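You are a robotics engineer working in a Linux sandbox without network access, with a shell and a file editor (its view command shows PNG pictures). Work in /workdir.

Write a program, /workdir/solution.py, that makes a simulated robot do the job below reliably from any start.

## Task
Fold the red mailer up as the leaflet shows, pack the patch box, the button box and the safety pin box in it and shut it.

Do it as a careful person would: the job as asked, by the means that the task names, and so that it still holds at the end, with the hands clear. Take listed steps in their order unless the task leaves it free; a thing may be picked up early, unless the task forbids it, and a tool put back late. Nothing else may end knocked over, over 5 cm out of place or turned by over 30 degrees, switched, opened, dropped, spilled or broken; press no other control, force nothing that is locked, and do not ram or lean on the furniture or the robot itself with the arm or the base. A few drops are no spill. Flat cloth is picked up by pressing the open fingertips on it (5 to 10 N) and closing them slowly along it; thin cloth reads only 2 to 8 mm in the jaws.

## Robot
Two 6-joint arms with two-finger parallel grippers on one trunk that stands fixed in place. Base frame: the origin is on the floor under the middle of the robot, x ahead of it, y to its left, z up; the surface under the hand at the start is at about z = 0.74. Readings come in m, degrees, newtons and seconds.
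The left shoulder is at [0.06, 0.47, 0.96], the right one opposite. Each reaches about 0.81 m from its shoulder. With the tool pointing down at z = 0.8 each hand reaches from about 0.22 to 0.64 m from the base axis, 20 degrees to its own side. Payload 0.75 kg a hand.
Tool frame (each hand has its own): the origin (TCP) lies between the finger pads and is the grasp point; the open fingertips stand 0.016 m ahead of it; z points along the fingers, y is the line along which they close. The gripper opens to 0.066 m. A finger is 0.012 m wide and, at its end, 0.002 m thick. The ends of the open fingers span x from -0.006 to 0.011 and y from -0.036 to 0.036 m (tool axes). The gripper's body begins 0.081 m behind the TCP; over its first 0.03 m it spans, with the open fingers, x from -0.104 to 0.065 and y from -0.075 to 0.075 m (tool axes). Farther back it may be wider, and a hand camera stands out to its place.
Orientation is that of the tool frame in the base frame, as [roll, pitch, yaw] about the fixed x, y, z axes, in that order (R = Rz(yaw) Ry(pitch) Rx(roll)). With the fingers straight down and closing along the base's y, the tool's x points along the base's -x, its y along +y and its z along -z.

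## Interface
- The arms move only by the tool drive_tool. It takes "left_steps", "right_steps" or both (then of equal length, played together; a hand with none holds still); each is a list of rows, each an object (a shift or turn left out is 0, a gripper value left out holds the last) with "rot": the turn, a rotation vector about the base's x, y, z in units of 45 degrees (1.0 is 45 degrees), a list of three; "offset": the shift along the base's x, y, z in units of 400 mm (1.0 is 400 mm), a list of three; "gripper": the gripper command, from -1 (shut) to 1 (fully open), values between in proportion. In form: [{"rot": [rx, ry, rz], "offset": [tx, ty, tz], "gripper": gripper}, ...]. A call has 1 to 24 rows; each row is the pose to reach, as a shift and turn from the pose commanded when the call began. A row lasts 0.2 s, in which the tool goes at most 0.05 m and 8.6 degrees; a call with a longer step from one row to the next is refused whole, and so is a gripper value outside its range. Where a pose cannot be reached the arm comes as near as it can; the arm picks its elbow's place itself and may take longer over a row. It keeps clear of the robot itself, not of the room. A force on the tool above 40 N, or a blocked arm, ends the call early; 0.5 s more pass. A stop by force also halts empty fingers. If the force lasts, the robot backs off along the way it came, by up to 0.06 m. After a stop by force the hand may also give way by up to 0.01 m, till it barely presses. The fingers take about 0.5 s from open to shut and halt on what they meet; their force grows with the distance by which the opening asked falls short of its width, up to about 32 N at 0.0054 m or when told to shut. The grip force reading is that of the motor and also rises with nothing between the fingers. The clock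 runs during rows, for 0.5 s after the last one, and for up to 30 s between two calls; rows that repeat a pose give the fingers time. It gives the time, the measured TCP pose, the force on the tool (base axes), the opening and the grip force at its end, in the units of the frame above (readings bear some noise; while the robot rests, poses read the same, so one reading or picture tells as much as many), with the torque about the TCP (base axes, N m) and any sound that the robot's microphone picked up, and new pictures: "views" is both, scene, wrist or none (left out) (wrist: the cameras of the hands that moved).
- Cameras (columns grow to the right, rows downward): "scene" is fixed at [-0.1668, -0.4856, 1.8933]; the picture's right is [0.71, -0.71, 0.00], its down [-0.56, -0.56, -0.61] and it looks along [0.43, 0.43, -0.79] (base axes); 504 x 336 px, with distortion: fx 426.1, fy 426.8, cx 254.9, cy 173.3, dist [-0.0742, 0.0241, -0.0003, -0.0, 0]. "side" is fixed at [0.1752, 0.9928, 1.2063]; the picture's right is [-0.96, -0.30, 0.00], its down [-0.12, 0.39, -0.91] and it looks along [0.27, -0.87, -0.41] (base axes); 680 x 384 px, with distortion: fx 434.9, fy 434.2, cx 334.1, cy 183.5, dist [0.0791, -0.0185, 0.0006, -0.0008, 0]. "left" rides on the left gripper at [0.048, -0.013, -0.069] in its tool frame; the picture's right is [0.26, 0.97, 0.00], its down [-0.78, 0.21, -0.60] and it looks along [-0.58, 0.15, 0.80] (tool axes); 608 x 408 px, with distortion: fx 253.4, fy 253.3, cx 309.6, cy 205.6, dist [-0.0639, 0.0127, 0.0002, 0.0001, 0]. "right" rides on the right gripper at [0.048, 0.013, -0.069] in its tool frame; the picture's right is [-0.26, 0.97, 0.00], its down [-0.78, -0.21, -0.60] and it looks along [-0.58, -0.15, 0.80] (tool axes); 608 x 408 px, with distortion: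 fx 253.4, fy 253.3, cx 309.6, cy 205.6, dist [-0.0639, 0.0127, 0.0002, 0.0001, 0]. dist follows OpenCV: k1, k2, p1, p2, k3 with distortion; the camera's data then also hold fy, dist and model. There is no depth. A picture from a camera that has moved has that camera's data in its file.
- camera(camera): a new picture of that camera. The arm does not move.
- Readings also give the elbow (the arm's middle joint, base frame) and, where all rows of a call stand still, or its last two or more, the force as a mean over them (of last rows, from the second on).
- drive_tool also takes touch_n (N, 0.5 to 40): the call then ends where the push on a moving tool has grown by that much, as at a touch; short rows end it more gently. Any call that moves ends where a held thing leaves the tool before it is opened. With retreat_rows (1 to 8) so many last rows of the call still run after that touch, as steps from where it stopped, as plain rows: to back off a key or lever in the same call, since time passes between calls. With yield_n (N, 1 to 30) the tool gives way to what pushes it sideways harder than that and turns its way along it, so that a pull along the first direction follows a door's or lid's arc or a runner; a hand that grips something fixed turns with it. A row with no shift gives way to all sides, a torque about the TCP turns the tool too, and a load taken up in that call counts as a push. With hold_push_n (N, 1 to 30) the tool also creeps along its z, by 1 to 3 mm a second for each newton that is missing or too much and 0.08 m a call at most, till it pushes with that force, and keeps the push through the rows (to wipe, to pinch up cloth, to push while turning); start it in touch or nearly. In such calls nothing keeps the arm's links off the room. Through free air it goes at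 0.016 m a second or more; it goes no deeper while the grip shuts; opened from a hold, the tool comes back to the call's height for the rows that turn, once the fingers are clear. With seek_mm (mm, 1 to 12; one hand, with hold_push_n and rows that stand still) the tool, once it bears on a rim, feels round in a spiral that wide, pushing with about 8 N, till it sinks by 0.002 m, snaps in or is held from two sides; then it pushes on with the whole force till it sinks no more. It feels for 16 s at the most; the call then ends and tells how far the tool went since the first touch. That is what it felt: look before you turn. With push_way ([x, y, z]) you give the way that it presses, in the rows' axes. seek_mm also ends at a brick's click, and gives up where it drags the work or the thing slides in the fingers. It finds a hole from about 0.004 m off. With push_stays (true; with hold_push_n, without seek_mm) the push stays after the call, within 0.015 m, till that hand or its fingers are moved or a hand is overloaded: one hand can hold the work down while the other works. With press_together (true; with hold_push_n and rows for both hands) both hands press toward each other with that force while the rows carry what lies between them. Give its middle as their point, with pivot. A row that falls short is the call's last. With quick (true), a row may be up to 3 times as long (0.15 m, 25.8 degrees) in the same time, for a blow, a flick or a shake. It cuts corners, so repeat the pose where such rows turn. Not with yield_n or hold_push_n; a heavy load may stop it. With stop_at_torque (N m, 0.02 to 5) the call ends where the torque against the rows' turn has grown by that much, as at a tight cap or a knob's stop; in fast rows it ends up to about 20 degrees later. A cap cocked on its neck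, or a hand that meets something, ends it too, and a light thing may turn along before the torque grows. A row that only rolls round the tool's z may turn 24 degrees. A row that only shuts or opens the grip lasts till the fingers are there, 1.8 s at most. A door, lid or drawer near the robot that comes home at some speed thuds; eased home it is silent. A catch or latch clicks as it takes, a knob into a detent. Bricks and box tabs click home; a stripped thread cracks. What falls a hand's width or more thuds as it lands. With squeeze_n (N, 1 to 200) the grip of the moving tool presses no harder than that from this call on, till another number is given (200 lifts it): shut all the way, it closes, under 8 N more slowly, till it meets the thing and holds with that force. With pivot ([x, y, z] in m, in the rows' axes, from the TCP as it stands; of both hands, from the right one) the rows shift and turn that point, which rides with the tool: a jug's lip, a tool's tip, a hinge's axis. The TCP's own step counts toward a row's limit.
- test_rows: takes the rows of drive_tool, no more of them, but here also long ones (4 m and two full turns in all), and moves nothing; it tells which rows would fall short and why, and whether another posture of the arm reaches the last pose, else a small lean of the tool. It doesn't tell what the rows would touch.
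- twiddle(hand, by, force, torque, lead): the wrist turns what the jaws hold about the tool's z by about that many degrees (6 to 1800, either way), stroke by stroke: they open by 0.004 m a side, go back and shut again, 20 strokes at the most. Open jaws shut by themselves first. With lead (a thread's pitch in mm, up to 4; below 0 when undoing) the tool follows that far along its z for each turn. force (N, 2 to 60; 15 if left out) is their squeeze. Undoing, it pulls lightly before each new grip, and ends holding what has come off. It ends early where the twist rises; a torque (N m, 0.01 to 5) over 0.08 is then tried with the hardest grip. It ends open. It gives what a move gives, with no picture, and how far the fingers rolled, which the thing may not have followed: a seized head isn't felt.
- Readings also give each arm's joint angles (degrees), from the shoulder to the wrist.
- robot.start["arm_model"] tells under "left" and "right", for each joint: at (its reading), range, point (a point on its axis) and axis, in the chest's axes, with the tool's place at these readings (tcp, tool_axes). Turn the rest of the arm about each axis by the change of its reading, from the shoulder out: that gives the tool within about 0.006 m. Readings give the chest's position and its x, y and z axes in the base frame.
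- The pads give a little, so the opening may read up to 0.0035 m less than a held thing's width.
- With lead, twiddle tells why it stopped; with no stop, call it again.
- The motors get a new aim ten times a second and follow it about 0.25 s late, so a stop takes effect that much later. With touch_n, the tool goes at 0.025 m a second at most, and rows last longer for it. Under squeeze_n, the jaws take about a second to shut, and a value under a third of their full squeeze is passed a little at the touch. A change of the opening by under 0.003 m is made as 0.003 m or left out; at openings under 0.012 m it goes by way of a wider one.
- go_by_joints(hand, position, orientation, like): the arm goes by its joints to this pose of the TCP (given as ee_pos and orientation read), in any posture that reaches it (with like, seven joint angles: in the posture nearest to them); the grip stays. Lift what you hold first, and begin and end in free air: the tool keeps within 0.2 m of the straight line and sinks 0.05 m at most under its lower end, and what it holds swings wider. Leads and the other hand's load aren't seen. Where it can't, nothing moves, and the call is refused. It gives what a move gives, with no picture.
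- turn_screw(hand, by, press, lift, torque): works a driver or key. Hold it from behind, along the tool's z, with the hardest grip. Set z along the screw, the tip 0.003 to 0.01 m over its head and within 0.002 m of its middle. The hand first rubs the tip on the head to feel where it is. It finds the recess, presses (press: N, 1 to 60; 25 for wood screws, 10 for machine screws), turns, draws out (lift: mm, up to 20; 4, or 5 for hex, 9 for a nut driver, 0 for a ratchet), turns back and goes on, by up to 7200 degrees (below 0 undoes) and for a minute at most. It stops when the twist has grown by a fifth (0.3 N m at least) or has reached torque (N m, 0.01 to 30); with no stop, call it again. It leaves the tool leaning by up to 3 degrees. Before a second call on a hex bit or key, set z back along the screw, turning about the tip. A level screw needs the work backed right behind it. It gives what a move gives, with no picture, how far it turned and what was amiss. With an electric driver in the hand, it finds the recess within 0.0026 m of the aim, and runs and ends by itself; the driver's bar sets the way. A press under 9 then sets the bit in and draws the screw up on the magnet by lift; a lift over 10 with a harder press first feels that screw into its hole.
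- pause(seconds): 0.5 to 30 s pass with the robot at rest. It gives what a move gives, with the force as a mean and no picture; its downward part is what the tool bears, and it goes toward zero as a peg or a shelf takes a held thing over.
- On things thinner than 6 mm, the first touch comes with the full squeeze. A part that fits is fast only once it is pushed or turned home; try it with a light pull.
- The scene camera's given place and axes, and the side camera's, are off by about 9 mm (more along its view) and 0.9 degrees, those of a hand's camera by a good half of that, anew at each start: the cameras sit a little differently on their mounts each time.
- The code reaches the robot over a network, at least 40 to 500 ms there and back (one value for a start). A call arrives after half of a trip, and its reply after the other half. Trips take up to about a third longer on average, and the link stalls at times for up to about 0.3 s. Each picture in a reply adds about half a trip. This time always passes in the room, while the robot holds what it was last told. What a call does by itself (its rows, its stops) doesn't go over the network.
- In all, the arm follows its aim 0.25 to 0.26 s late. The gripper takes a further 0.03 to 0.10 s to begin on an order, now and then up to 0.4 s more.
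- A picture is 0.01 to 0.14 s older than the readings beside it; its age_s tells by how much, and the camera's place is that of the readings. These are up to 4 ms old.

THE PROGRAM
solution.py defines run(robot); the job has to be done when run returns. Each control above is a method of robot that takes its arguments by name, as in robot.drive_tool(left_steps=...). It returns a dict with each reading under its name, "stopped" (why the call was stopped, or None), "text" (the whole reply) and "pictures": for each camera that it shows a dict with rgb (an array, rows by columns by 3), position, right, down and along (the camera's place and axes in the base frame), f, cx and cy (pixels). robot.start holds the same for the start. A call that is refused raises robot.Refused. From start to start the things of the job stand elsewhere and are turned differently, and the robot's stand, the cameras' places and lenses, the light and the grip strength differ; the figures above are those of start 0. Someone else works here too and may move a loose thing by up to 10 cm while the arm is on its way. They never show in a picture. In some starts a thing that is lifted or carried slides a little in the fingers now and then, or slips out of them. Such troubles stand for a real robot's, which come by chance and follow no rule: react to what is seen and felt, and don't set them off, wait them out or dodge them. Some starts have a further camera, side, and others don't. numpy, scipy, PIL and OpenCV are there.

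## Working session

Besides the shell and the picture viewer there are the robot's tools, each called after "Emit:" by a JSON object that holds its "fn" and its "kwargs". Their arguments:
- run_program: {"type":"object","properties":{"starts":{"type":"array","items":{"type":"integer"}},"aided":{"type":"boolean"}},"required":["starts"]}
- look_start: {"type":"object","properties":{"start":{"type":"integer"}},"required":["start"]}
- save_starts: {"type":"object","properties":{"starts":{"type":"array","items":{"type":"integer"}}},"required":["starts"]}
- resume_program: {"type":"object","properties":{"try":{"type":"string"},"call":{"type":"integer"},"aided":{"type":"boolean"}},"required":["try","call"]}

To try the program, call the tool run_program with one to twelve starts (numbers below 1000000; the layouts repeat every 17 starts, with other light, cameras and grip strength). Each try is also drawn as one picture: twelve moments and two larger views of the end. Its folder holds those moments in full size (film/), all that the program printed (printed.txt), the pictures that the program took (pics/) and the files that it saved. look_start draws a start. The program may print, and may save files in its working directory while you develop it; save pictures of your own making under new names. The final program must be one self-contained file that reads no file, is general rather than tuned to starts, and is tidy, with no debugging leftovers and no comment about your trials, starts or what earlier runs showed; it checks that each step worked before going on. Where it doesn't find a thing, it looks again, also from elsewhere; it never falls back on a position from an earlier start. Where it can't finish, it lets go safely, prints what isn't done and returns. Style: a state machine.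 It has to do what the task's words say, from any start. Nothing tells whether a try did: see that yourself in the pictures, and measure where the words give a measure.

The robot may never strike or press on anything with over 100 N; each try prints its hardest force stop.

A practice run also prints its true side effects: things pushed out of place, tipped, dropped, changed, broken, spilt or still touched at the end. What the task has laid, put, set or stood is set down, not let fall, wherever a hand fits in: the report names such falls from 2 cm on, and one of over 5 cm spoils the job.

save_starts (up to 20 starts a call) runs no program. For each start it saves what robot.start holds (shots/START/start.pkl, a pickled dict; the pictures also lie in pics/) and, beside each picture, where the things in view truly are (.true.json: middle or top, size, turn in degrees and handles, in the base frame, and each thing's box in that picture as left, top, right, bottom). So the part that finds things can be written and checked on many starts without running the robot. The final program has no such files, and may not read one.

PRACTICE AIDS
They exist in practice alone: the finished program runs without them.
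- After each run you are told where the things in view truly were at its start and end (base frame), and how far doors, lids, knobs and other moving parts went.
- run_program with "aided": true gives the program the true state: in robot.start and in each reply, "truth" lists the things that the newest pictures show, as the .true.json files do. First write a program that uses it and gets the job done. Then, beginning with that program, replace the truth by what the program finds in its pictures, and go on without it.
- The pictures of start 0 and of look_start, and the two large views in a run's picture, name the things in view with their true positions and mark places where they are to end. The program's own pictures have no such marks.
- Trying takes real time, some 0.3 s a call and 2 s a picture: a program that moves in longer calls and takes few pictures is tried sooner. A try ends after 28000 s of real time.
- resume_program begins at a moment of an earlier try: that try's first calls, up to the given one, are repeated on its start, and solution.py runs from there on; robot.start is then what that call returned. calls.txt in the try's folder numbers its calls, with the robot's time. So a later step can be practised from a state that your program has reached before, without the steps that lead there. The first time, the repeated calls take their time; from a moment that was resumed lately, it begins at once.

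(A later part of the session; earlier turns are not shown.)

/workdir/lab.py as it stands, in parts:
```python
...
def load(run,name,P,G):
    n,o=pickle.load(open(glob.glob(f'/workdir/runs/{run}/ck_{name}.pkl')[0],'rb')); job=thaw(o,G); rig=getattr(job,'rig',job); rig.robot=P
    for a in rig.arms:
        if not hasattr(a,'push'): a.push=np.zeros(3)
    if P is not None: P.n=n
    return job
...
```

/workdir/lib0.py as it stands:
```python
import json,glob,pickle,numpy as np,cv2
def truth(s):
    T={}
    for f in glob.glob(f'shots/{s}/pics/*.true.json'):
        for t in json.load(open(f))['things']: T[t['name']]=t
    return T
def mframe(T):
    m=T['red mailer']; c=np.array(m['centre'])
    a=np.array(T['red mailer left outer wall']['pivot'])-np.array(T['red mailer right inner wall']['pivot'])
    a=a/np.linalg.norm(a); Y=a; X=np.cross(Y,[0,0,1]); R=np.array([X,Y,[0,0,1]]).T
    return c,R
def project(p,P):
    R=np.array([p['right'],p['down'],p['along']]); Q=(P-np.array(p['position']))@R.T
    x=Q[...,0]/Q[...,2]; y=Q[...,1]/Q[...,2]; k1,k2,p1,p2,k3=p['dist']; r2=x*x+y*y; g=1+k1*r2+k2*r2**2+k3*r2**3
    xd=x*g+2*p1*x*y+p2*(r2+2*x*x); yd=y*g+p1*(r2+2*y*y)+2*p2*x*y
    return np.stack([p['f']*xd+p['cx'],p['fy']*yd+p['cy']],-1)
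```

View /workdir/start0/pics/000_scene.png

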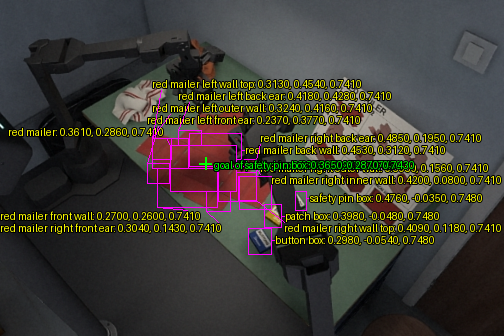

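```bash
cd /workdir && for r in 008 009 010 015; do d=$(ls -d runs/${r}_* | head -1); echo "=== $d"; awk 'BEGIN{n=0} /^def body/{n++; buf=""} {buf=buf"\n"$0} END{print buf}' $d/solution.py | cut -c1-330; head -40 $d/out.txt | cut -c1-200; done; cat runs/042_start0/out.txt | cut -c1-200;  awk 'BEGIN{n=0} /^def body/{n++; buf=""} {buf=buf"\n"$0} END{print buf}' runs/041_start0/solution.py | cut -c1-400
```

```text
=== runs/008_start3

def body(P):
    rig=Rig(P); L,Rr=rig.arms; rng=np.random.default_rng(0); D=[]
    rig.jump(L,A([.36,.25,.92]),lean(-40,20,-30)); print(P.log[-1]['r']['text']); rig.jump(Rr,A([.36,-.25,.92]),lean(40,20,30))
    for k in range(90):
        way={}
        for arm in rig.arms:
            s=-arm.sign
            while 1:
                if k%3==0: p=A([rng.uniform(.3,.5),s*rng.uniform(.13,.3),rng.uniform(.83,.95)]); R=lean(-s*rng.uniform(-30,140),rng.uniform(0,50),-s*rng.uniform(-30,120))
                else: sc=rng.choice([.003,.01,.03]); p=arm.goal[0]+rng.normal(size=3)*sc; R=rotm(rng.normal(size=3)*sc*2)@arm.goal[1]
                qs=[arm.solve(arm.goal[0]+(p-arm.goal[0])*t,rotm(rotv(R@arm.goal[1].T)*t)@arm.goal[1]) for t in np.linspace(0,1,8)]
                if all(q is not None and q[4]>18 and q[1]<66 and abs(q[5])<150 and abs(q[3])<120 for q in qs) and p[2]>.81 and s*p[1]>.12 and p[0]<.52 and p[0]>.28: break
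            way[arm]=[(p,R,None)]
        rig.move(way); D.append([(a.solve(*a.goal),a.way.copy(),a.inverse(*a.command),a.q.copy(),err(a)) for a in rig.arms])
    import pickle; pickle.dump(D,open('D.pkl','wb'))
    for i in (0,1): print(np.std([d[i][4] for d in D],0),np.mean([d[i][4] for d in D],0))
time_s: 2.0
left_ee_pos: [0.3591, 0.2508, 0.9365]
left_orientation: [-176.4, 19.2, 150.5]
left_contact_force: [0.5, -0.6, 1.5]
left_wrist_torque: [0.03, 0.09, -0.03]
left_width: 0.0659
left_grip_force: 0.1
left_joint angles: [35.4, -4.1, 0.0, 121.6, 2.4, 43.1, 3.8]
left_elbow: [0.0911, 0.448, 1.2629]
right_ee_pos: [0.2893, 0.02, 1.0009]
right_orientation: [-179.1, -0.4, 180.0]
right_contact_force: [-1.0, -0.6, 0.8]
right_wrist_torque: [0.01, -0.03, 0.0]
right_width: 0.0659
right_grip_force: 0.0
right_joint angles: [64.9, 44.3, 0.0, 32.8, 0.0, 104.0, 64.8]
right_elbow: [0.167, -0.2421, 1.1328]
chest position: [-0.0001, -0.0001, 0.9599]
chest axes: [[1.0, 0.0, 0.0], [0.0, 1.0, 0.0], [0.0, 0.0, 1.0]]
[1.1 1.2 2.5 0.4 0.4 0.3] [ -2.9   2.  -11.    0.9   1.2  -0.1]
[1.1 1.1 2.  0.3 0.3 0.3] [ -3.   -2.  -10.4  -0.8   1.2   0. ]
real time 149 s
=== runs/009_start0

def body(P):
    rig=lab.load('007_start0','cal',P,globals()); L,Rr=rig.arms; pl=rig.place
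    for a in rig.arms: a.trim=np.zeros(6)
    def st(tag):
        P.angles(tag); print('      L',pl.local(L.tip()[0]),L.force,'R',pl.local(Rr.tip()[0]+Rr.tip()[1][:,1]*sg*Rr.width/2),Rr.force)
    # right: lower finger toward +Y of the mailer
    for sg in (1,-1):
        R=fdir(90+pl.yaw,55,-sg*EZ); q=Rr.solve(pl.at(0,-270,10),R); print(sg,q)
        if q is not None and abs(q[5])<140: break
    off=-R[:,1]*sg*OPEN/2
    rig.jump(Rr,pl.at(0,-275,60)+off,R)
    RL=lean(0,0,0)
    rig.jump(L,pl.at(0,-40,60),RL); rig.go(L,pl.at(0,-40,12),grip=0); print(err(L)); rig.settle(L); print(err(L))
    rig.go(L,pl.at(0,-40,-1)); st('pressed')
    rig.go(Rr,pl.at(0,-262,10)+off); print(err(Rr)); rig.settle(Rr); print(err(Rr))
    if 'Mock' not in str(P._r): rig.sg=sg; lab.save(rig,'a')
    rig.go(Rr,pl.at(0,-258,0)+off,step=.005); rig.look(Rr); st('down')
    rig.go(Rr,pl.at(0,-245,0)+off,step=.005); rig.look(Rr); st('push')
    for Y,Z in ((-244,6),(-243,12),(-240,20),(-232,30)):
        rig.go(Rr,pl.at(0,Y,Z)+off,step=.003); rig.look(Rr); st('lift')
    P.camera(camera='side')
1 [ 38.8  60.9  66.1  67.8  53.3 155.3]
-1 [ 38.3  62.8  62.   65.9  55.5 -22.2]
[-3.   0.4 -1.5 -0.1  0.3 -0.3]
[-1.7 -0.1 -0.  -0.  -0.   0.3]
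[81] pressed [0.361, 0.286, 0.741] 16.0 0 {}
      L [ -2.1 -39.5   2.5] [-1.5  1.7 12.4] R [  -1.5 -274.7   58. ] [-1.  -0.1  1.6]
[ 0.1  0.6  0.6 -0.1  0.1  0.2]
[ 0.1  0.6  0.6 -0.1  0.1  0.2]
CHECKPOINT a call 82
[84] down [0.361, 0.286, 0.741] 16.0 0 {}
      L [ -2.  -39.6   2.4] [-1.9  1.2 12.9] R [   3.1 -256.7    8.4] [-4.1 -4.8  5.3]
[86] push [0.361, 0.286, 0.741] 16.0 0 {}
      L [ -2.  -39.6   2.4] [-2.2  1.1 14.7] R [   3.7 -245.6    6.9] [-5.4 -6.   4.8]
[88] lift [0.361, 0.286, 0.741] 16.0 0 {}
      L [ -1.9 -39.6   2.4] [-3.1  2.6 13.8] R [  -0.6 -243.4    6.9] [ 5.3  4.1 -3.5]
[90] lift [0.361, 0.286, 0.741] 16.0 0 {}
      L [ -2.  -39.8   2.5] [-2.6  2.  14.3] R [  -0.1 -243.1   12.6] [ 5.2  4.5 -2.1]
[92] lift [0.361, 0.286, 0.741] 16.0 0 {}
      L [ -2.  -39.8   2.5] [-2.5  2.4 14.1] R [  -0.  -239.3   22.7] [ 0.7  1.4 -2.9]
[94] lift [0.361, 0.286, 0.741] 16.0 0 {}
      L [ -2.  -39.8   2.5] [-2.6  2.1 14.1] R [   0.1 -232.    31.4] [-1.  -0.3 -1.8]
real time 45 s
=== runs/010_start0

def body(P):
    rig=lab.load('009_start0','a',P,globals()); L,Rr=rig.arms; pl=rig.place; sg=rig.sg
    def st(tag):
        P.angles(tag); print('      L',pl.local(L.tip()[0]),L.force,'R',pl.local(Rr.tip()[0]+Rr.tip()[1][:,1]*sg*Rr.width/2),Rr.force)
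    R=fdir(90+pl.yaw,42,-sg*EZ); off=-R[:,1]*sg*OPEN/2
    rig.go(Rr,pl.at(0,-262,12)+off,R); print(err(Rr),Rr.q)
    rig.go(Rr,pl.at(0,-258,0)+off,step=.005); st('down')
    rig.go(Rr,pl.at(0,-245,0)+off,step=.005); rig.look(Rr); st('push')
    for Y,Z in ((-244,6),(-243,12),(-240,20),(-232,30)):
        rig.go(Rr,pl.at(0,Y,Z)+off,step=.003); rig.look(Rr); st('lift')
    P.camera(camera='side')
[-0.6 -0.8  0.3  0.1  0.3 -0. ] [44.3 61.2 52.1 44.4 55.5  2.4]
[84] down [0.361, 0.286, 0.741] 16.0 0 {}
      L [ -2.1 -39.7   2.5] [-2.1  1.5 14.7] R [   0.2 -257.2    1.4] [-5.  -5.8  1.9]
[86] push [0.361, 0.286, 0.741] 16.0 0 {}
      L [ -2.1 -39.7   2.5] [-1.9  2.8 14.2] R [   2.9 -248.7    1. ] [ -5.9 -10.6   2.9]
[88] lift [0.361, 0.286, 0.741] 16.0 0 {'ro': 1.1}
      L [ -2.  -39.7   2.5] [-2.6  1.5 14.4] R [   3.1 -248.4    5.6] [ 3.  -1.3 -3.1]
[90] lift [0.361, 0.286, 0.741] 16.0 0 {'ri': 1.0, 'rt': 1.1}
      L [ -2.  -39.7   2.5] [-3.1  2.2 14.2] R [   0.3 -242.2   13.7] [ 1.   0.1 -2.3]
[92] lift [0.361, 0.286, 0.741] 16.0 0 {'ri': 1.0, 'rt': 1.1}
      L [ -2.1 -39.8   2.5] [-3.   1.  13.9] R [   0.3 -239.8   21.7] [-1.3 -0.5 -2. ]
[94] lift [0.361, 0.286, 0.741] 16.0 0 {'ri': 1.0, 'rt': 1.1}
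      L [ -2.  -39.8   2.6] [-2.6  2.3 13.5] R [  -1.5 -233.4   26.2] [-5.  -5.9  0.5]
real time 32 s
=== runs/015_start0

def body(P):
    rig=lab.load('007_start0','cal',P,globals()); L,R=rig.arms
    for a in rig.arms: a.trim=np.zeros(6)
    J=Job(rig); pl=J.place
    rig.jump(L,A([.33,.42,1.0]),aim(0,0))
    boxes=[((.476,-.035),72,.04,(.51,-.305)),((.398,-.048),96,.052,(.51,-.23)),((.298,-.054),75,.046,(.51,-.155))]
    first=True
    for (x,y),az,w,(x1,y1) in boxes:
        R0=aim(az,15); R1=aim(0,15)
        if first: rig.jump(R,A([x,y,.82]),R0)
        rig.go(R,A([x,y,.79]),R0,OPEN); rig.settle(R); first=False
        rig.go(R,A([x,y,.745]),step=.012); rig.go(R,grip=0,squeeze_n=10); rig.go(R); print('grip',R.width)
        rig.move({R:[(A([x,y,.79]),None,None),(A([x1,y1,.79]),R1,None)]}); rig.go(R,A([x1,y1,.7445]),step=.01); rig.go(R,grip=w+.014); rig.go(R,A([x1,y1,.79]))
    rig.go(R,A([.35,-.25,.95]),aim(40,10))
    rig.jump(L,*J.pose((0,0,50),0,0)[:2]); rig.go(L,*J.pose((0,0,12),0,0,grip=OPEN)); rig.settle(L); J.truth('before drag','left')
    lab.save(J,'p')
    rig.go(L,*J.pose((0,0,-1),0,0,grip=OPEN),step=.005); print(J.where(L),L.force)
    goal=Place(.415,.14,35)
    for s in (.33,.66,1):
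        J.place=Place(pl.x+(goal.x-pl.x)*s,pl.y+(goal.y-pl.y)*s,pl.yaw+(goal.yaw-pl.yaw)*min(1,s*1.3))
        rig.go(L,*J.pose((0,0,-1),0,0,grip=OPEN),step=.01,turn=2); print(J.where(L),L.force,err(L)); J.truth('drag')
    rig.go(L,*J.pose((-20,0,200),0,10,grip=OPEN)); J.truth('dragged','left',place=True); P.camera(camera='scene')
    lab.save(J,'A')
grip 0.0389
grip 0.0508
grip 0.0449
[108] before drag at [-2. -0.  1.] yaw +0 tilt 0 
CHECKPOINT p call 108
[-0.2  0.3  2.6] [-4.4  2.2 17.4]
[ 1.5 -0.   2.6] [-4.3  6.  15.6] [ 1.4  0.6  3.6 -0.  -0.2 -0.2]
[110] drag at [-2.  9.  1.] yaw -5 tilt 0 
[ 2.  -0.   2.7] [-4.3  5.4  7.9] [ 1.7  1.   3.7 -0.1 -0.1 -0.1]
[111] drag at [-0. 16.  1.] yaw -9 tilt 0 
[ 1.8 -0.6  3. ] [-3.4  5.2  5.5] [ 1.8  0.6  4.  -0.2 -0.1  0.2]
[112] drag at [ 4. 30.  1.] yaw -10 tilt 0 
[114] dragged at [ 4. 30.  2.] yaw -10 tilt 0 
CHECKPOINT A call 115
real time 95 s
[448]  at [-1. -2.  1.] yaw -1 tilt 0 front=90 back=90 lid=-0.8 lo=90 lt=84 rfe=90 ro=90 rt=90 lw=90 ri=90 rw=91
[452]    -1 60 [ 61.3  28.9 212.2] [ 0.8 -0.1  2.5] w=64.5 at [-0.  0.  1.] yaw -0 tilt 0 front=90 back=90 lt=84 rfe=90 ro=90 rt=90 tuck=60 lw=90 ri=90 rw=91
[454]    15 78 [ 20.   28.9 187.3] [ 4.8 -5.3  1.7] w=60.3 at [-0.  0.  1.] yaw -0 tilt 0 front=90 back=91 lid=16 lt=84 rfe=90 ro=90 rt=90 tuck=74 lw=90 ri=90 rw=91
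[456]    30 95 [ -8.7  30.2 155. ] [ 3.7 -5.2  2.7] w=50.2 at [-0.  0.  1.] yaw -0 tilt 0 front=90 back=91 lid=31 lt=84 rfe=90 ro=90 rt=90 tuck=91 lw=90 ri=90 rw=91
[458]    42 112 [-13.9  30.1 136.3] [ 0.8 -2.6  1.8] w=46.9 at [-0.  0.  1.] yaw -0 tilt 0 front=90 lid=38 lt=84 rfe=90 ro=90 rt=90 tuck=110 lw=90 li=96 ri=90 rw=91
[460]    52 120 [-17.8  29.7 117.4] [-1.7 -0.6  5.2] w=44.4 at [-0.  0.  1.] yaw -0 tilt 0 front=90 lid=50 lt=84 rfe=90 ro=90 rt=90 tuck=118 lw=90 li=96 ri=90 rw=91
[462]    58 118 [-22.2  29.8 109.6] [-2.2 -1.4  6.5] w=44.7 at [-0.  0.  1.] yaw -0 tilt 0 front=90 lid=56 lt=84 rfe=90 ro=90 rt=90 tuck=116 lw=90 li=96 ri=90 rw=91
[464]    65 112 [-27.1  29.8 101.1] [-2.2 -1.2  5.8] w=44.7 at [-0.  0.  1.] yaw -0 tilt 0 front=90 lid=64 lt=84 rfe=90 ro=90 rt=90 tuck=111 lw=90 li=96 ri=90 rw=91
[466]    press 66 [-36.8  32.   97.2] [ 4.7 -3.8  0.4] w=63.6 at [-0.  0.  1.] yaw -0 tilt 0 front=89 lid=64 lt=84 rfe=90 ro=90 rt=90 tuck=106 lw=90 li=96 ri=90 rw=91
[468]    press 75 [-46.   31.2  89.7] [-2.3  4.6  3.3] w=66.0 at [-0.  0.  1.] yaw -0 tilt 0 front=89 lid=74 lt=84 rfe=90 ro=90 rt=90 tuck=102 lw=90 li=96 ri=90 rw=91
[470]    press 84 [-48.4  31.   81.4] [-2.4  4.2  2.2] w=66.0 at [-0.  0.  1.] yaw -0 tilt 0 front=89 lid=84 lt=84 rfe=90 ro=90 rt=90 tuck=95 lw=90 li=96 ri=90 rw=91
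[472]    press 91 [-49.1  30.9  76.2] [-1.3  4.7  3.1] w=66.0 at [-0.  0.  1.] yaw -0 tilt 0 front=89 lid=90 lt=84 rfe=90 ro=90 rt=90 tuck=89 lw=90 li=96 ri=90 rw=91
[474]  at [-0.  0.  1.] yaw -0 tilt 0 front=89 back=91 lid=91 lo=90 lt=84 ro=90 rt=90 tuck=89 lw=90 li=96 ri=90 rw=91
[476]    free [-49.3  30.4 189.2] [ 0.8 -0.2 -2.2] w=66.0 at [-0.  0.  1.] yaw -0 tilt 0 front=89 back=91 lid=91 lo=90 lt=84 ro=90 rt=90 tuck=88 lw=90 li=96 ri=90 rw=91
[478]  at [-1.  0.  1.] yaw -0 tilt 0 front=89 back=91 lid=91 lo=90 lt=84 ro=90 rt=90 tuck=88 lw=90 li=96 ri=90 rw=91
[480]  at [-1.  0.  1.] yaw -0 tilt 0 front=89 back=91 lid=91 lo=90 lt=84 ro=90 rt=90 tuck=88 lw=90 li=96 ri=90 rw=91
[481]  at [-1.  0.  1.] yaw -0 tilt 0 front=89 back=91 lid=91 lo=90 lt=84 ro=90 rt=90 tuck=88 li=96 ri=90 rw=91
CHECKPOINT P call 481
real time 91 s

def body(P):
    J=lab.load('040_start0','L',P,globals()); rig=J.rig; L,R=rig.arms; J.truth('',place=True,lid=-13)
    p,Rm=L.goal; rig.move({L:[(p,Rm,0),(p,Rm,.03),(p+EZ*.06,Rm,.03)]}); rig.go(L,*J.pose((-40,190,150),0,0,180)); rig.jump(L,*J.pose((-10,170,120),-90,62)[:2]); J.truth('','scene',place=True); top_hold(J,L)
    rig.go(R,*J.pose((-40,-190,200),0,0,90)); tuck_fold(J,R); lab.save(J,'M'); wing(J,R); lab.save(J,'N')
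    top_unhold(J,L); top_hold(J,R); wing(J,L,-5); lab.save(J,'O'); shut(J,L); top_unhold(J,R); J.truth('','scene'); J.truth('','side'); lab.save(J,'P')
```

```bash
cd /workdir && for r in 007 037; do d=$(ls -d runs/${r}_* | head -1); echo "=== $d"; awk 'BEGIN{n=0} /^def body/{n++; buf=""} {buf=buf"\n"$0} END{print buf}' $d/solution.py | cut -c1-330; head -12 $d/out.txt | cut -c1-200; done; head -8 runs/036_start0/out.txt | cut -c1-160;  cut -c1-190 runs/041_start0/out.txt | head -32; python3 - <<'E'
import lib0,pickle,numpy as np
for s in range(17):
    T=lib0.truth(s); S=pickle.load(open(f'shots/{s}/start.pkl','rb'))
    print(s,[ (k[:5],*np.round(v['centre'][:2],2).tolist(),v['yaw']) for k,v in T.items() if 'mailer ' not in k and 'centre' in v],np.round(S['left_ee_pos'],2),np.round(S['right_ee_pos'],2))
print(S['arm_model']['left']['range'])
E
```

```text
=== runs/007_start0

def body(P):
    rig=Rig(P); L,Rr=rig.arms; pl=truth_place(P)
    for a in rig.arms: print(a.find_fingers(View(P.start['pictures'][a.side])))
    rng=np.random.default_rng(0)
    for arm in rig.arms:
        if arm is Rr: rig.go(L,A([.33,.42,1.0]),lean(0,0,0))
        k=0
        while k<8:
            c=pl.at(30,0 if arm is L else -100,0)
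            eye=c+A([rng.uniform(-.12,.05),rng.uniform(-.15,.12) if arm is L else rng.uniform(-.3,-.05),rng.uniform(.2,.33)])
            p,R=aim_camera(arm,eye,c,rng.uniform(-60,60)+(-20 if arm is L else 50)); q=arm.solve(p,R)
            if q is None or q[4]<25 or abs(q[5])>120 or q[1]>62: continue
            k+=1; rig.go(arm,p,R); e0=err(arm); rig.settle(arm); f=sight(arm,rig.look(arm),pl,0); print(e0,err(arm),f and f['hits'])
    t=time.time(); pl2,=calibrate(rig.arms,[pl]); print(time.time()-t,pl2.x,pl2.y,pl2.yaw,pl.x,pl.y,pl.yaw)
    for a in rig.arms:
        print(a.offsets,a.shift*1000,(a.lens_t-a.lens_given[1])*1000)
        for q,i,f,root in a.sights:
            t,R=a.camera(q); Rc=pl2.R@f['R'].T; tc=pl2.t-Rc@f['t']; print('  ',(tc+Rc@a.tip_t-a.tip(q)[0])*1000,np.degrees(rotv(Rc@R.T)))
    rig.place=pl2; lab.save(rig,'cal') if P.n>20 and 'Mock' not in str(P._r) else 0
import time
True
True
[-1.8  1.8 -3.1  0.   1.5 -0.1] [-1.9 -1.5  1.3 -0.2  0.   0.6] 168
[ 0.7 -2.6  2.2 -0.6 -0.9  1.1] [-0.9  0.1  0.5  0.1 -0.2 -0.5] 194
[-0.3  0.1  2.5 -0.   0.8 -1.1] [-0.4  0.2  0.7  0.1  0.2 -0. ] 210
[-2.5 -1.4 -1.9 -0.3 -0.3  0.6] [ 0.4  2.8 -2.2  0.1  0.  -0.1] 182
[ 4.   0.3  3.   0.5 -1.2 -0.8] [-0.9  1.4 -0.9 -0.1  0.4  0.4] 254
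[-1.9 -0.2 -1.   0.3  0.5  0.6] [ 1.1  1.9 -0.9  0.4 -0.1 -0.2] 198
[ 0.5  3.4 -2.6 -0.5  0.8 -0.1] [-0.6 -0.2 -0.5  0.2 -0.1  0.5] 200
[-0.9 -1.7  4.8 -0.4 -0.  -0.1] [ 1.4  1.1 -0.3  0.1 -0.1  0.3] 215
[-1.7 -2.5 -7.5 -0.1  1.  -0.2] [-0.   0.2  0.5 -0.2 -0.3  0.5] 267
[-0.1  0.7  2.5  0.5 -0.2  0.2] [ 0.3 -0.4  1.6 -0.3  0.2 -0.1] 258
=== runs/037_start0

def body(P):
    J=lab.load('034_start0','G',P,globals()); rig=J.rig; L,R=rig.arms
    lid_back(J,L); print(L.q); rig.go(L,*J.pose((-20,210,140),-90,60)); nudge(J,L,'front'); lab.save(J,'G2')
    side_wall(J,L,X=-25,lean=7); lab.save(J,'I')
[251]    pinch [ 84.6 120.8 133.7] [-2.6  0.7  1.2] at [-0. -0.  1.] yaw +0 tilt 0 front=78 back=77 lid=6 lbe=88 rfe=-11 rbe=-12 tuck=0.7
[253]    bent [108.2 124.6 120.7] [-0.3  0.4 -0.1] at [-3.  1.  2.] yaw +1 tilt 0 front=78 back=79 lid=-28 lbe=87 rfe=-11 rbe=-12 tuck=0.7 lw=1.2
[256]    free [ 78.8 182.4 134.8] [ 2.7 -0.6 -1.7] at [-3.  1.  2.] yaw +1 tilt 0 front=78 back=83 lbe=87 rfe=-11 rbe=-12 rw=1.3
[   9.6   36.6  104.3   85.7   75.9 -121. ]
[260] nudged [-65.5  89.3  48.1] [-6.5  6.7  5.9] at [-2.  1.  1.] yaw +1 tilt 0 front=92 back=83 lfe=90 lbe=87 rfe=-11 rbe=-12
[263]     at [-2.  1.  2.] yaw +1 tilt 0 front=87 back=83 lfe=90 lbe=87 rfe=-11 rbe=-12
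CHECKPOINT G2 call 263
[269]    down [ -0.1 250.3   0.3] [ 2.6 -0.9 19. ] w=64.2 at [-2.  1.  2.] yaw +1 tilt 0 front=87 back=83 lfe=90 lbe=87 rfe=-11 rbe=-12
[270]    shut [ -0.2 248.9   0.6] [-2.2  4.3 14.8] w=62.5 at [-2.  1.  2.] yaw +1 tilt 0 front=87 back=83 lfe=90 lbe=87 rfe=-11 rbe=-12
[271]    lift [ -0.4 184.1   6.7] [-4.9  6.9 16.6] w=62.5 at [-2.  1.  2.] yaw +1 tilt 0 front=87 back=83 lfe=90 lbe=89 lt=1.1 rfe=-11 rbe=-12 li=33
[274]    free [  0.4 173.5  35.4] [-0.1  0.8 -1.7] w=66.0 at [-2.  1.  2.] yaw +1 tilt 0 front=87 back=83 lfe=90 lbe=88 lt=-1.5 rfe=-11 rbe=-12 li=12
[275]    levered [  0.4 205.4  43.9] [-0.1  0.8 -1.7] w=66.0 at [-2.  1.  2.] yaw +1 tilt 0 front=87 back=83 lfe=90 lbe=88 lt=-1.5 rfe=-11 rbe=-12 li=12
[252] nudged [ 38.6 137.5 137.4] [ 5.  -1.3 -2.1] at [-0. -0.  2.] yaw +0 tilt 0 front=78 back=92 lfe=90 lbe=88 rfe=-11 rbe=-12 lw=11 rw=1.3
[255]     at [-0. -0.  1.] yaw +0 tilt 0 front=78 back=88 lid=9 lfe=90 rfe=-11 rbe=-12 lw=2.6 rw=1.3
[258] nudged [-63.2  89.3  49. ] [-2.6  2.6  2.7] at [-0. -0.  1.] yaw +0 tilt 0 front=91 back=88 lfe=90 lbe=87 rfe=-11 rbe=-12 lw=2.6
[261]     at [-0. -0.  1.] yaw +0 tilt 0 front=87 back=88 lfe=90 lbe=87 rfe=-11 rbe=-12
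CHECKPOINT G2 call 261
[267]    down [ -0.5 250.9   0.3] [ 1.5  1.  19.1] w=63.8 at [-0. -0.  2.] yaw +0 tilt 0 front=87 back=88 lfe=90 lbe=87 rfe=-11 rbe=-12
[268]    shut [ -0.6 248.3   1.1] [-3.1  6.3 15.9] w=60.5 at [-0. -0.  2.] yaw +0 tilt 0 front=87 back=88 lfe=90 lbe=87 rfe=-11 rbe=-12 li=0.7
[269]    lift [ -0.8 185.3   7.9] [-3.9  6.  16.7] w=60.5 at [-0. -0.  2.] yaw +0 tilt 0 front=87 back=88 lfe=90 lbe=87 lt=0.7 rfe=-11 rbe=-12 li=33
[390]  at [0. 1. 1.] yaw -0 tilt 0 front=89 lfe=90 lo=90 lt=85 rfe=90 ro=90 rt=90 li=96 ri=90 rw=1.2
[394]  at [-0. -1.  1.] yaw -0 tilt 0 lid=-13 lfe=90 lo=90 lt=84 rfe=90 ro=90 rt=90 li=96 ri=90 rw=1.2
hold [-10.7  93.9  81.3] [ 3.1 -0.5 16.4]
[13.3 35.8 99.3 95.  83.4 57.1]
[401]    pinch [ 97.8 -63.4 221.7] [-1.6 -1.8  2.1] w=1.8 at [-0.  0.  2.] yaw -1 tilt 0 front=89 back=89 lid=-13 lfe=90 lo=90 lt=84 rt=90 li=96 rw=1.2
[403]    folded [ 51.  -62.7 183.1] [-4.3 -3.2  2.6] w=2.0 at [ 1. -0.  2.] yaw +0 tilt 0 front=89 back=89 lid=-11 lfe=90 lo=90 lt=84 rt=90 tuck=109 li=96 rw=-6
[406]    free [  62.7 -133.5  211.7] [ 4.1  1.5 -1.4] w=15.8 at [ 1. -0.  1.] yaw +0 tilt 0 front=89 back=89 lid=-12 lfe=90 lo=90 lt=84 rt=90 tuck=60 li=96 rw=-1.4
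CHECKPOINT M call 406
[   9.7   46.    85.5   77.5   78.5 -116.6]
[410]    -5 10 [  98.7 -130.5  139.7] [ 5.6 -0.  -2.6] w=65.6 at [ 1. -0.  2.] yaw +0 tilt 0 front=89 back=91 lid=-5 lfe=90 lo=90 lt=84 ro=90 rt=90 li=96 rw=10
[412]    3 35 [  74.5 -126.   144.7] [ 6.3 -1.1 -1.3] w=65.3 at [-0.  0.  2.] yaw -1 tilt 0 front=89 back=91 lfe=90 lo=90 lt=84 ro=90 rt=90 li=96 rw=26
[414]    3 65 [  58.6 -109.1  143.5] [ 4.  -0.7 -2.1] w=65.6 at [-0. -1.  2.] yaw -1 tilt 0 front=89 lid=0.8 lfe=90 lo=90 lt=84 ro=90 rt=90 tuck=60 li=96 ri=90 rw=59
[416]    1 95 [ 53.1 -87.3 142.1] [-2.5 -4.   1.9] w=65.6 at [-1. -1.  2.] yaw -1 tilt 0 lfe=90 lo=90 lt=84 ro=90 rt=90 tuck=60 li=96 ri=90 rw=94
[418]    -1 120 [ 51.  -69.9 143.5] [-3.6 -4.5  1.5] w=46.4 at [-1. -1.  2.] yaw -1 tilt 0 lid=-4.6 lfe=90 lo=90 lt=84 ro=90 rt=90 tuck=60 li=96 ri=90 rw=119
[420]    -3 142 [ 54.3 -56.9 142.7] [-3.5 -4.2  1.3] w=28.8 at [-0. -1.  2.] yaw -1 tilt 0 lid=-7 lfe=90 lo=90 lt=84 ro=90 rt=90 tuck=60 li=96 ri=90 rw=140
[422]    -3 160 [ 58.5 -50.8 142.2] [-2.9 -4.1  1.6] w=16.7 at [-0. -1.  2.] yaw -1 tilt 0 front=89 lid=-6 lfe=90 lo=90 lt=84 rt=90 tuck=60 li=96 ri=90 rw=160
[425]    free [  60.4 -162.9  143.6] [ 4.5  1.4 -2.5] w=66.0 at [-0. -1.  1.] yaw -1 tilt 0 front=89 back=90 lid=-8 lfe=90 lo=90 lt=84 ro=90 rt=90 li=96 rw=91
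CHECKPOINT N call 425
hold [-10.9 -94.   81.1] [ 1.5 -0.1 17. ]
[   5.7   36.8  101.9   85.3   74.4 -131. ]
[432]    3 10 [ 88.7 129.3 144.1] [ 3.7 -0.3 -3.6] w=65.8 at [-0. -2.  2.] yaw -1 tilt 0 front=90 back=91 lid=-1.1 lo=90 lt=84 rfe=90 ro=90 rt=90 lw=16 ri=90 rw=91
[434]    11 35 [ 64.2 125.2 145.2] [ 3.4  0.7 -1. ] w=65.8 at [-1. -2.  2.] yaw -1 tilt 0 front=90 lid=9 lo=90 lt=84 rfe=90 ro=90 rt=90 lw=28 li=96 ri=90 rw=91
[436]    11 65 [ 48.7 108.6 142.4] [ 4.8  0.4 -2.2] w=65.8 at [-1. -2.  2.] yaw -1 tilt 0 front=90 lid=9 lo=90 lt=84 rfe=90 ro=90 rt=90 lw=59 li=96 ri=90 rw=91
[438]    9 95 [ 44.2  87.  142.3] [-1.   3.5  1.1] w=66.0 at [-1. -2.  2.] yaw -1 tilt 0 lid=7 lo=90 lt=84 rfe=90 ro=90 rt=90 tuck=60 lw=91 li=96 ri=90 rw=91
[440]    7 120 [ 41.3  69.1 142.4] [-2.2  4.5  1.6] w=47.7 at [-1. -2.  2.] yaw -1 tilt 0 lid=3.3 lo=90 lt=84 rfe=90 ro=90 rt=90 tuck=60 lw=116 li=96 ri=90 rw=91
[442]    5 142 [ 44.9  56.4 142.2] [-1.7  4.   2.5] w=28.6 at [-1. -2.  2.] yaw -1 tilt 1 lid=1.7 lo=90 lt=84 rfe=90 ro=90 rt=90 tuck=60 lw=139 li=96 ri=90 rw=91
[444]    5 160 [ 49.5  48.9 142.7] [-2.8  3.8  1.3] w=17.6 at [-1. -2.  3.] yaw -1 tilt 1 lid=1.7 lo=90 lt=84 rfe=90 ro=90 rt=90 tuck=60 lw=158 li=96 ri=90 rw=91
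[447]    free [ 50.5 162.6 141.7] [ 2.7 -0.8 -3. ] w=65.8 at [-1. -2.  1.] yaw -1 tilt 0 front=90 back=90 lid=-0.8 lo=90 lt=84 rfe=90 ro=90 rt=90 lw=90 ri=90 rw=91
CHECKPOINT O call 447
[451]    -3 58 [ 40.9  35.3 214.1] [ 4.7 -5.1  1.1] at [-1. -2.  2.] yaw -1 tilt 0 front=90 back=90 lid=-0.8 lt=84 rfe=90 ro=90 rt=90 tuck=60 lw=90 ri=90 rw=91
[453]    15 80 [ -1.8  36.3 188.4] [ 2.9 -4.6  2.5] at [-1. -2.  1.] yaw -1 tilt 0 front=90 back=91 lid=17 lt=84 rfe=90 ro=90 rt=90 tuck=71 lw=90 ri=90 rw=91
[455]    30 100 [-25.2  36.2 158. ] [-0.6  0.6  6.8] at [-1. -2.  1.] yaw -1 tilt 0 front=90 back=91 lid=32 lt=84 rfe=90 ro=90 rt=90 tuck=92 lw=90 ri=90 rw=91
0 [('red m', 0.36, 0.29, -74.0), ('patch', 0.4, -0.05, -84.0), ('butto', 0.3, -0.05, -105.0), ('safet', 0.48, -0.04, -108.0)] [0.33 0.25 1.08] [ 0.29 -0.03  1.06]
1 [('red m', 0.37, 0.36, -79.0), ('patch', 0.39, -0.04, -107.0), ('butto', 0.3, -0.0, -90.0), ('safet', 0.49, 0.03, -81.0)] [0.36 0.32 1.04] [0.29 0.   1.  ]
2 [('red m', 0.36, 0.25, -100.0), ('patch', 0.38, -0.13, -88.0), ('butto', 0.29, -0.11, -94.0), ('safet', 0.46, -0.1, -84.0)] [0.29 0.2  1.11] [ 0.35 -0.05  1.  ]
3 [('red m', 0.42, 0.36, -83.0), ('patch', 0.44, -0.03, -79.0), ('butto', 0.32, -0.01, -103.0), ('safet', 0.53, -0.01, -102.0)] [0.31 0.28 1.12] [0.29 0.02 1.  ]
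4 [('red m', 0.42, 0.33, -88.0), ('patch', 0.43, 0.0, -98.0), ('butto', 0.33, 0.02, -93.0), ('safet', 0.52, 0.01, -97.0)] [0.35 0.41 1.09] [ 0.35 -0.03  1.  ]
5 [('red m', 0.37, 0.3, -89.0), ('patch', 0.4, -0.04, -95.0), ('butto', 0.28, -0.04, -105.0), ('safet', 0.48, -0.03, -94.0)] [0.36 0.31 1.05] [ 0.35 -0.03  1.  ]
6 [('red m', 0.42, 0.25, -86.0), ('patch', 0.43, -0.12, -113.0), ('butto', 0.33, -0.08, -95.0), ('safet', 0.54, -0.12, -98.0)] [0.35 0.23 1.07] [ 0.35 -0.07  1.  ]
7 [('red m', 0.42, 0.29, -85.0), ('patch', 0.46, -0.04, -94.0), ('butto', 0.34, -0.07, -85.0), ('safet', 0.53, -0.06, -77.0)] [0.38 0.3  1.07] [ 0.35 -0.02  1.  ]
8 [('red m', 0.38, 0.32, -83.0), ('patch', 0.37, -0.03, -100.0), ('butto', 0.28, -0.06, -75.0), ('safet', 0.5, -0.06, -72.0)] [0.32 0.34 1.12] [ 0.35 -0.04  1.  ]
9 [('red m', 0.38, 0.29, -84.0), ('patch', 0.4, -0.1, -94.0), ('butto', 0.28, -0.03, -76.0), ('safet', 0.48, -0.04, -85.0)] [0.39 0.31 1.06] [ 0.29 -0.02  1.06]
10 [('red m', 0.42, 0.26, -85.0), ('patch', 0.42, -0.12, -75.0), ('butto', 0.33, -0.13, -79.0), ('safet', 0.52, -0.1, -88.0)] [0.42 0.23 1.  ] [ 0.34 -0.08  1.  ]
11 [('red m', 0.38, 0.28, -85.0), ('patch', 0.4, -0.07, -86.0), ('butto', 0.3, -0.08, -118.0), ('safet', 0.48, -0.03, -96.0)] [0.33 0.26 1.06] [ 0.29 -0.01  1.05]
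12 [('red m', 0.42, 0.3, -86.0), ('patch', 0.41, -0.07, -100.0), ('butto', 0.33, -0.04, -101.0), ('safet', 0.51, -0.07, -81.0)] [0.35 0.23 1.08] [ 0.29 -0.03  1.05]
13 [('red m', 0.42, 0.29, -77.0), ('patch', 0.42, -0.04, -91.0), ('butto', 0.34, -0.08, -82.0), ('safet', 0.5, -0.05, -58.0)] [0.33 0.26 1.11] [ 0.35 -0.02  1.  ]
14 [('red m', 0.42, 0.33, -86.0), ('patch', 0.44, -0.01, -81.0), ('butto', 0.34, 0.02, -70.0), ('safet', 0.54, 0.0, -116.0)] [0.31 0.28 1.1 ] [0.29 0.   1.03]
15 [('red m', 0.38, 0.26, -100.0), ('patch', 0.38, -0.14, -79.0), ('butto', 0.3, -0.12, -105.0), ('safet', 0.49, -0.08, -113.0)] [0.36 0.22 1.06] [ 0.35 -0.06  1.03]
16 [('red m', 0.41, 0.29, -96.0), ('patch', 0.43, -0.05, -113.0), ('butto', 0.33, -0.08, -107.0), ('safet', 0.54, -0.02, -91.0)] [0.34 0.32 1.09] [ 0.29 -0.01  1.06]
[[-175.0, 175.0], [-104.0, 70.0], [0.0, 0.0], [2.0, 178.0], [-175.0, 175.0], [-105.0, 126.0], [-175.0, 175.0]]
```

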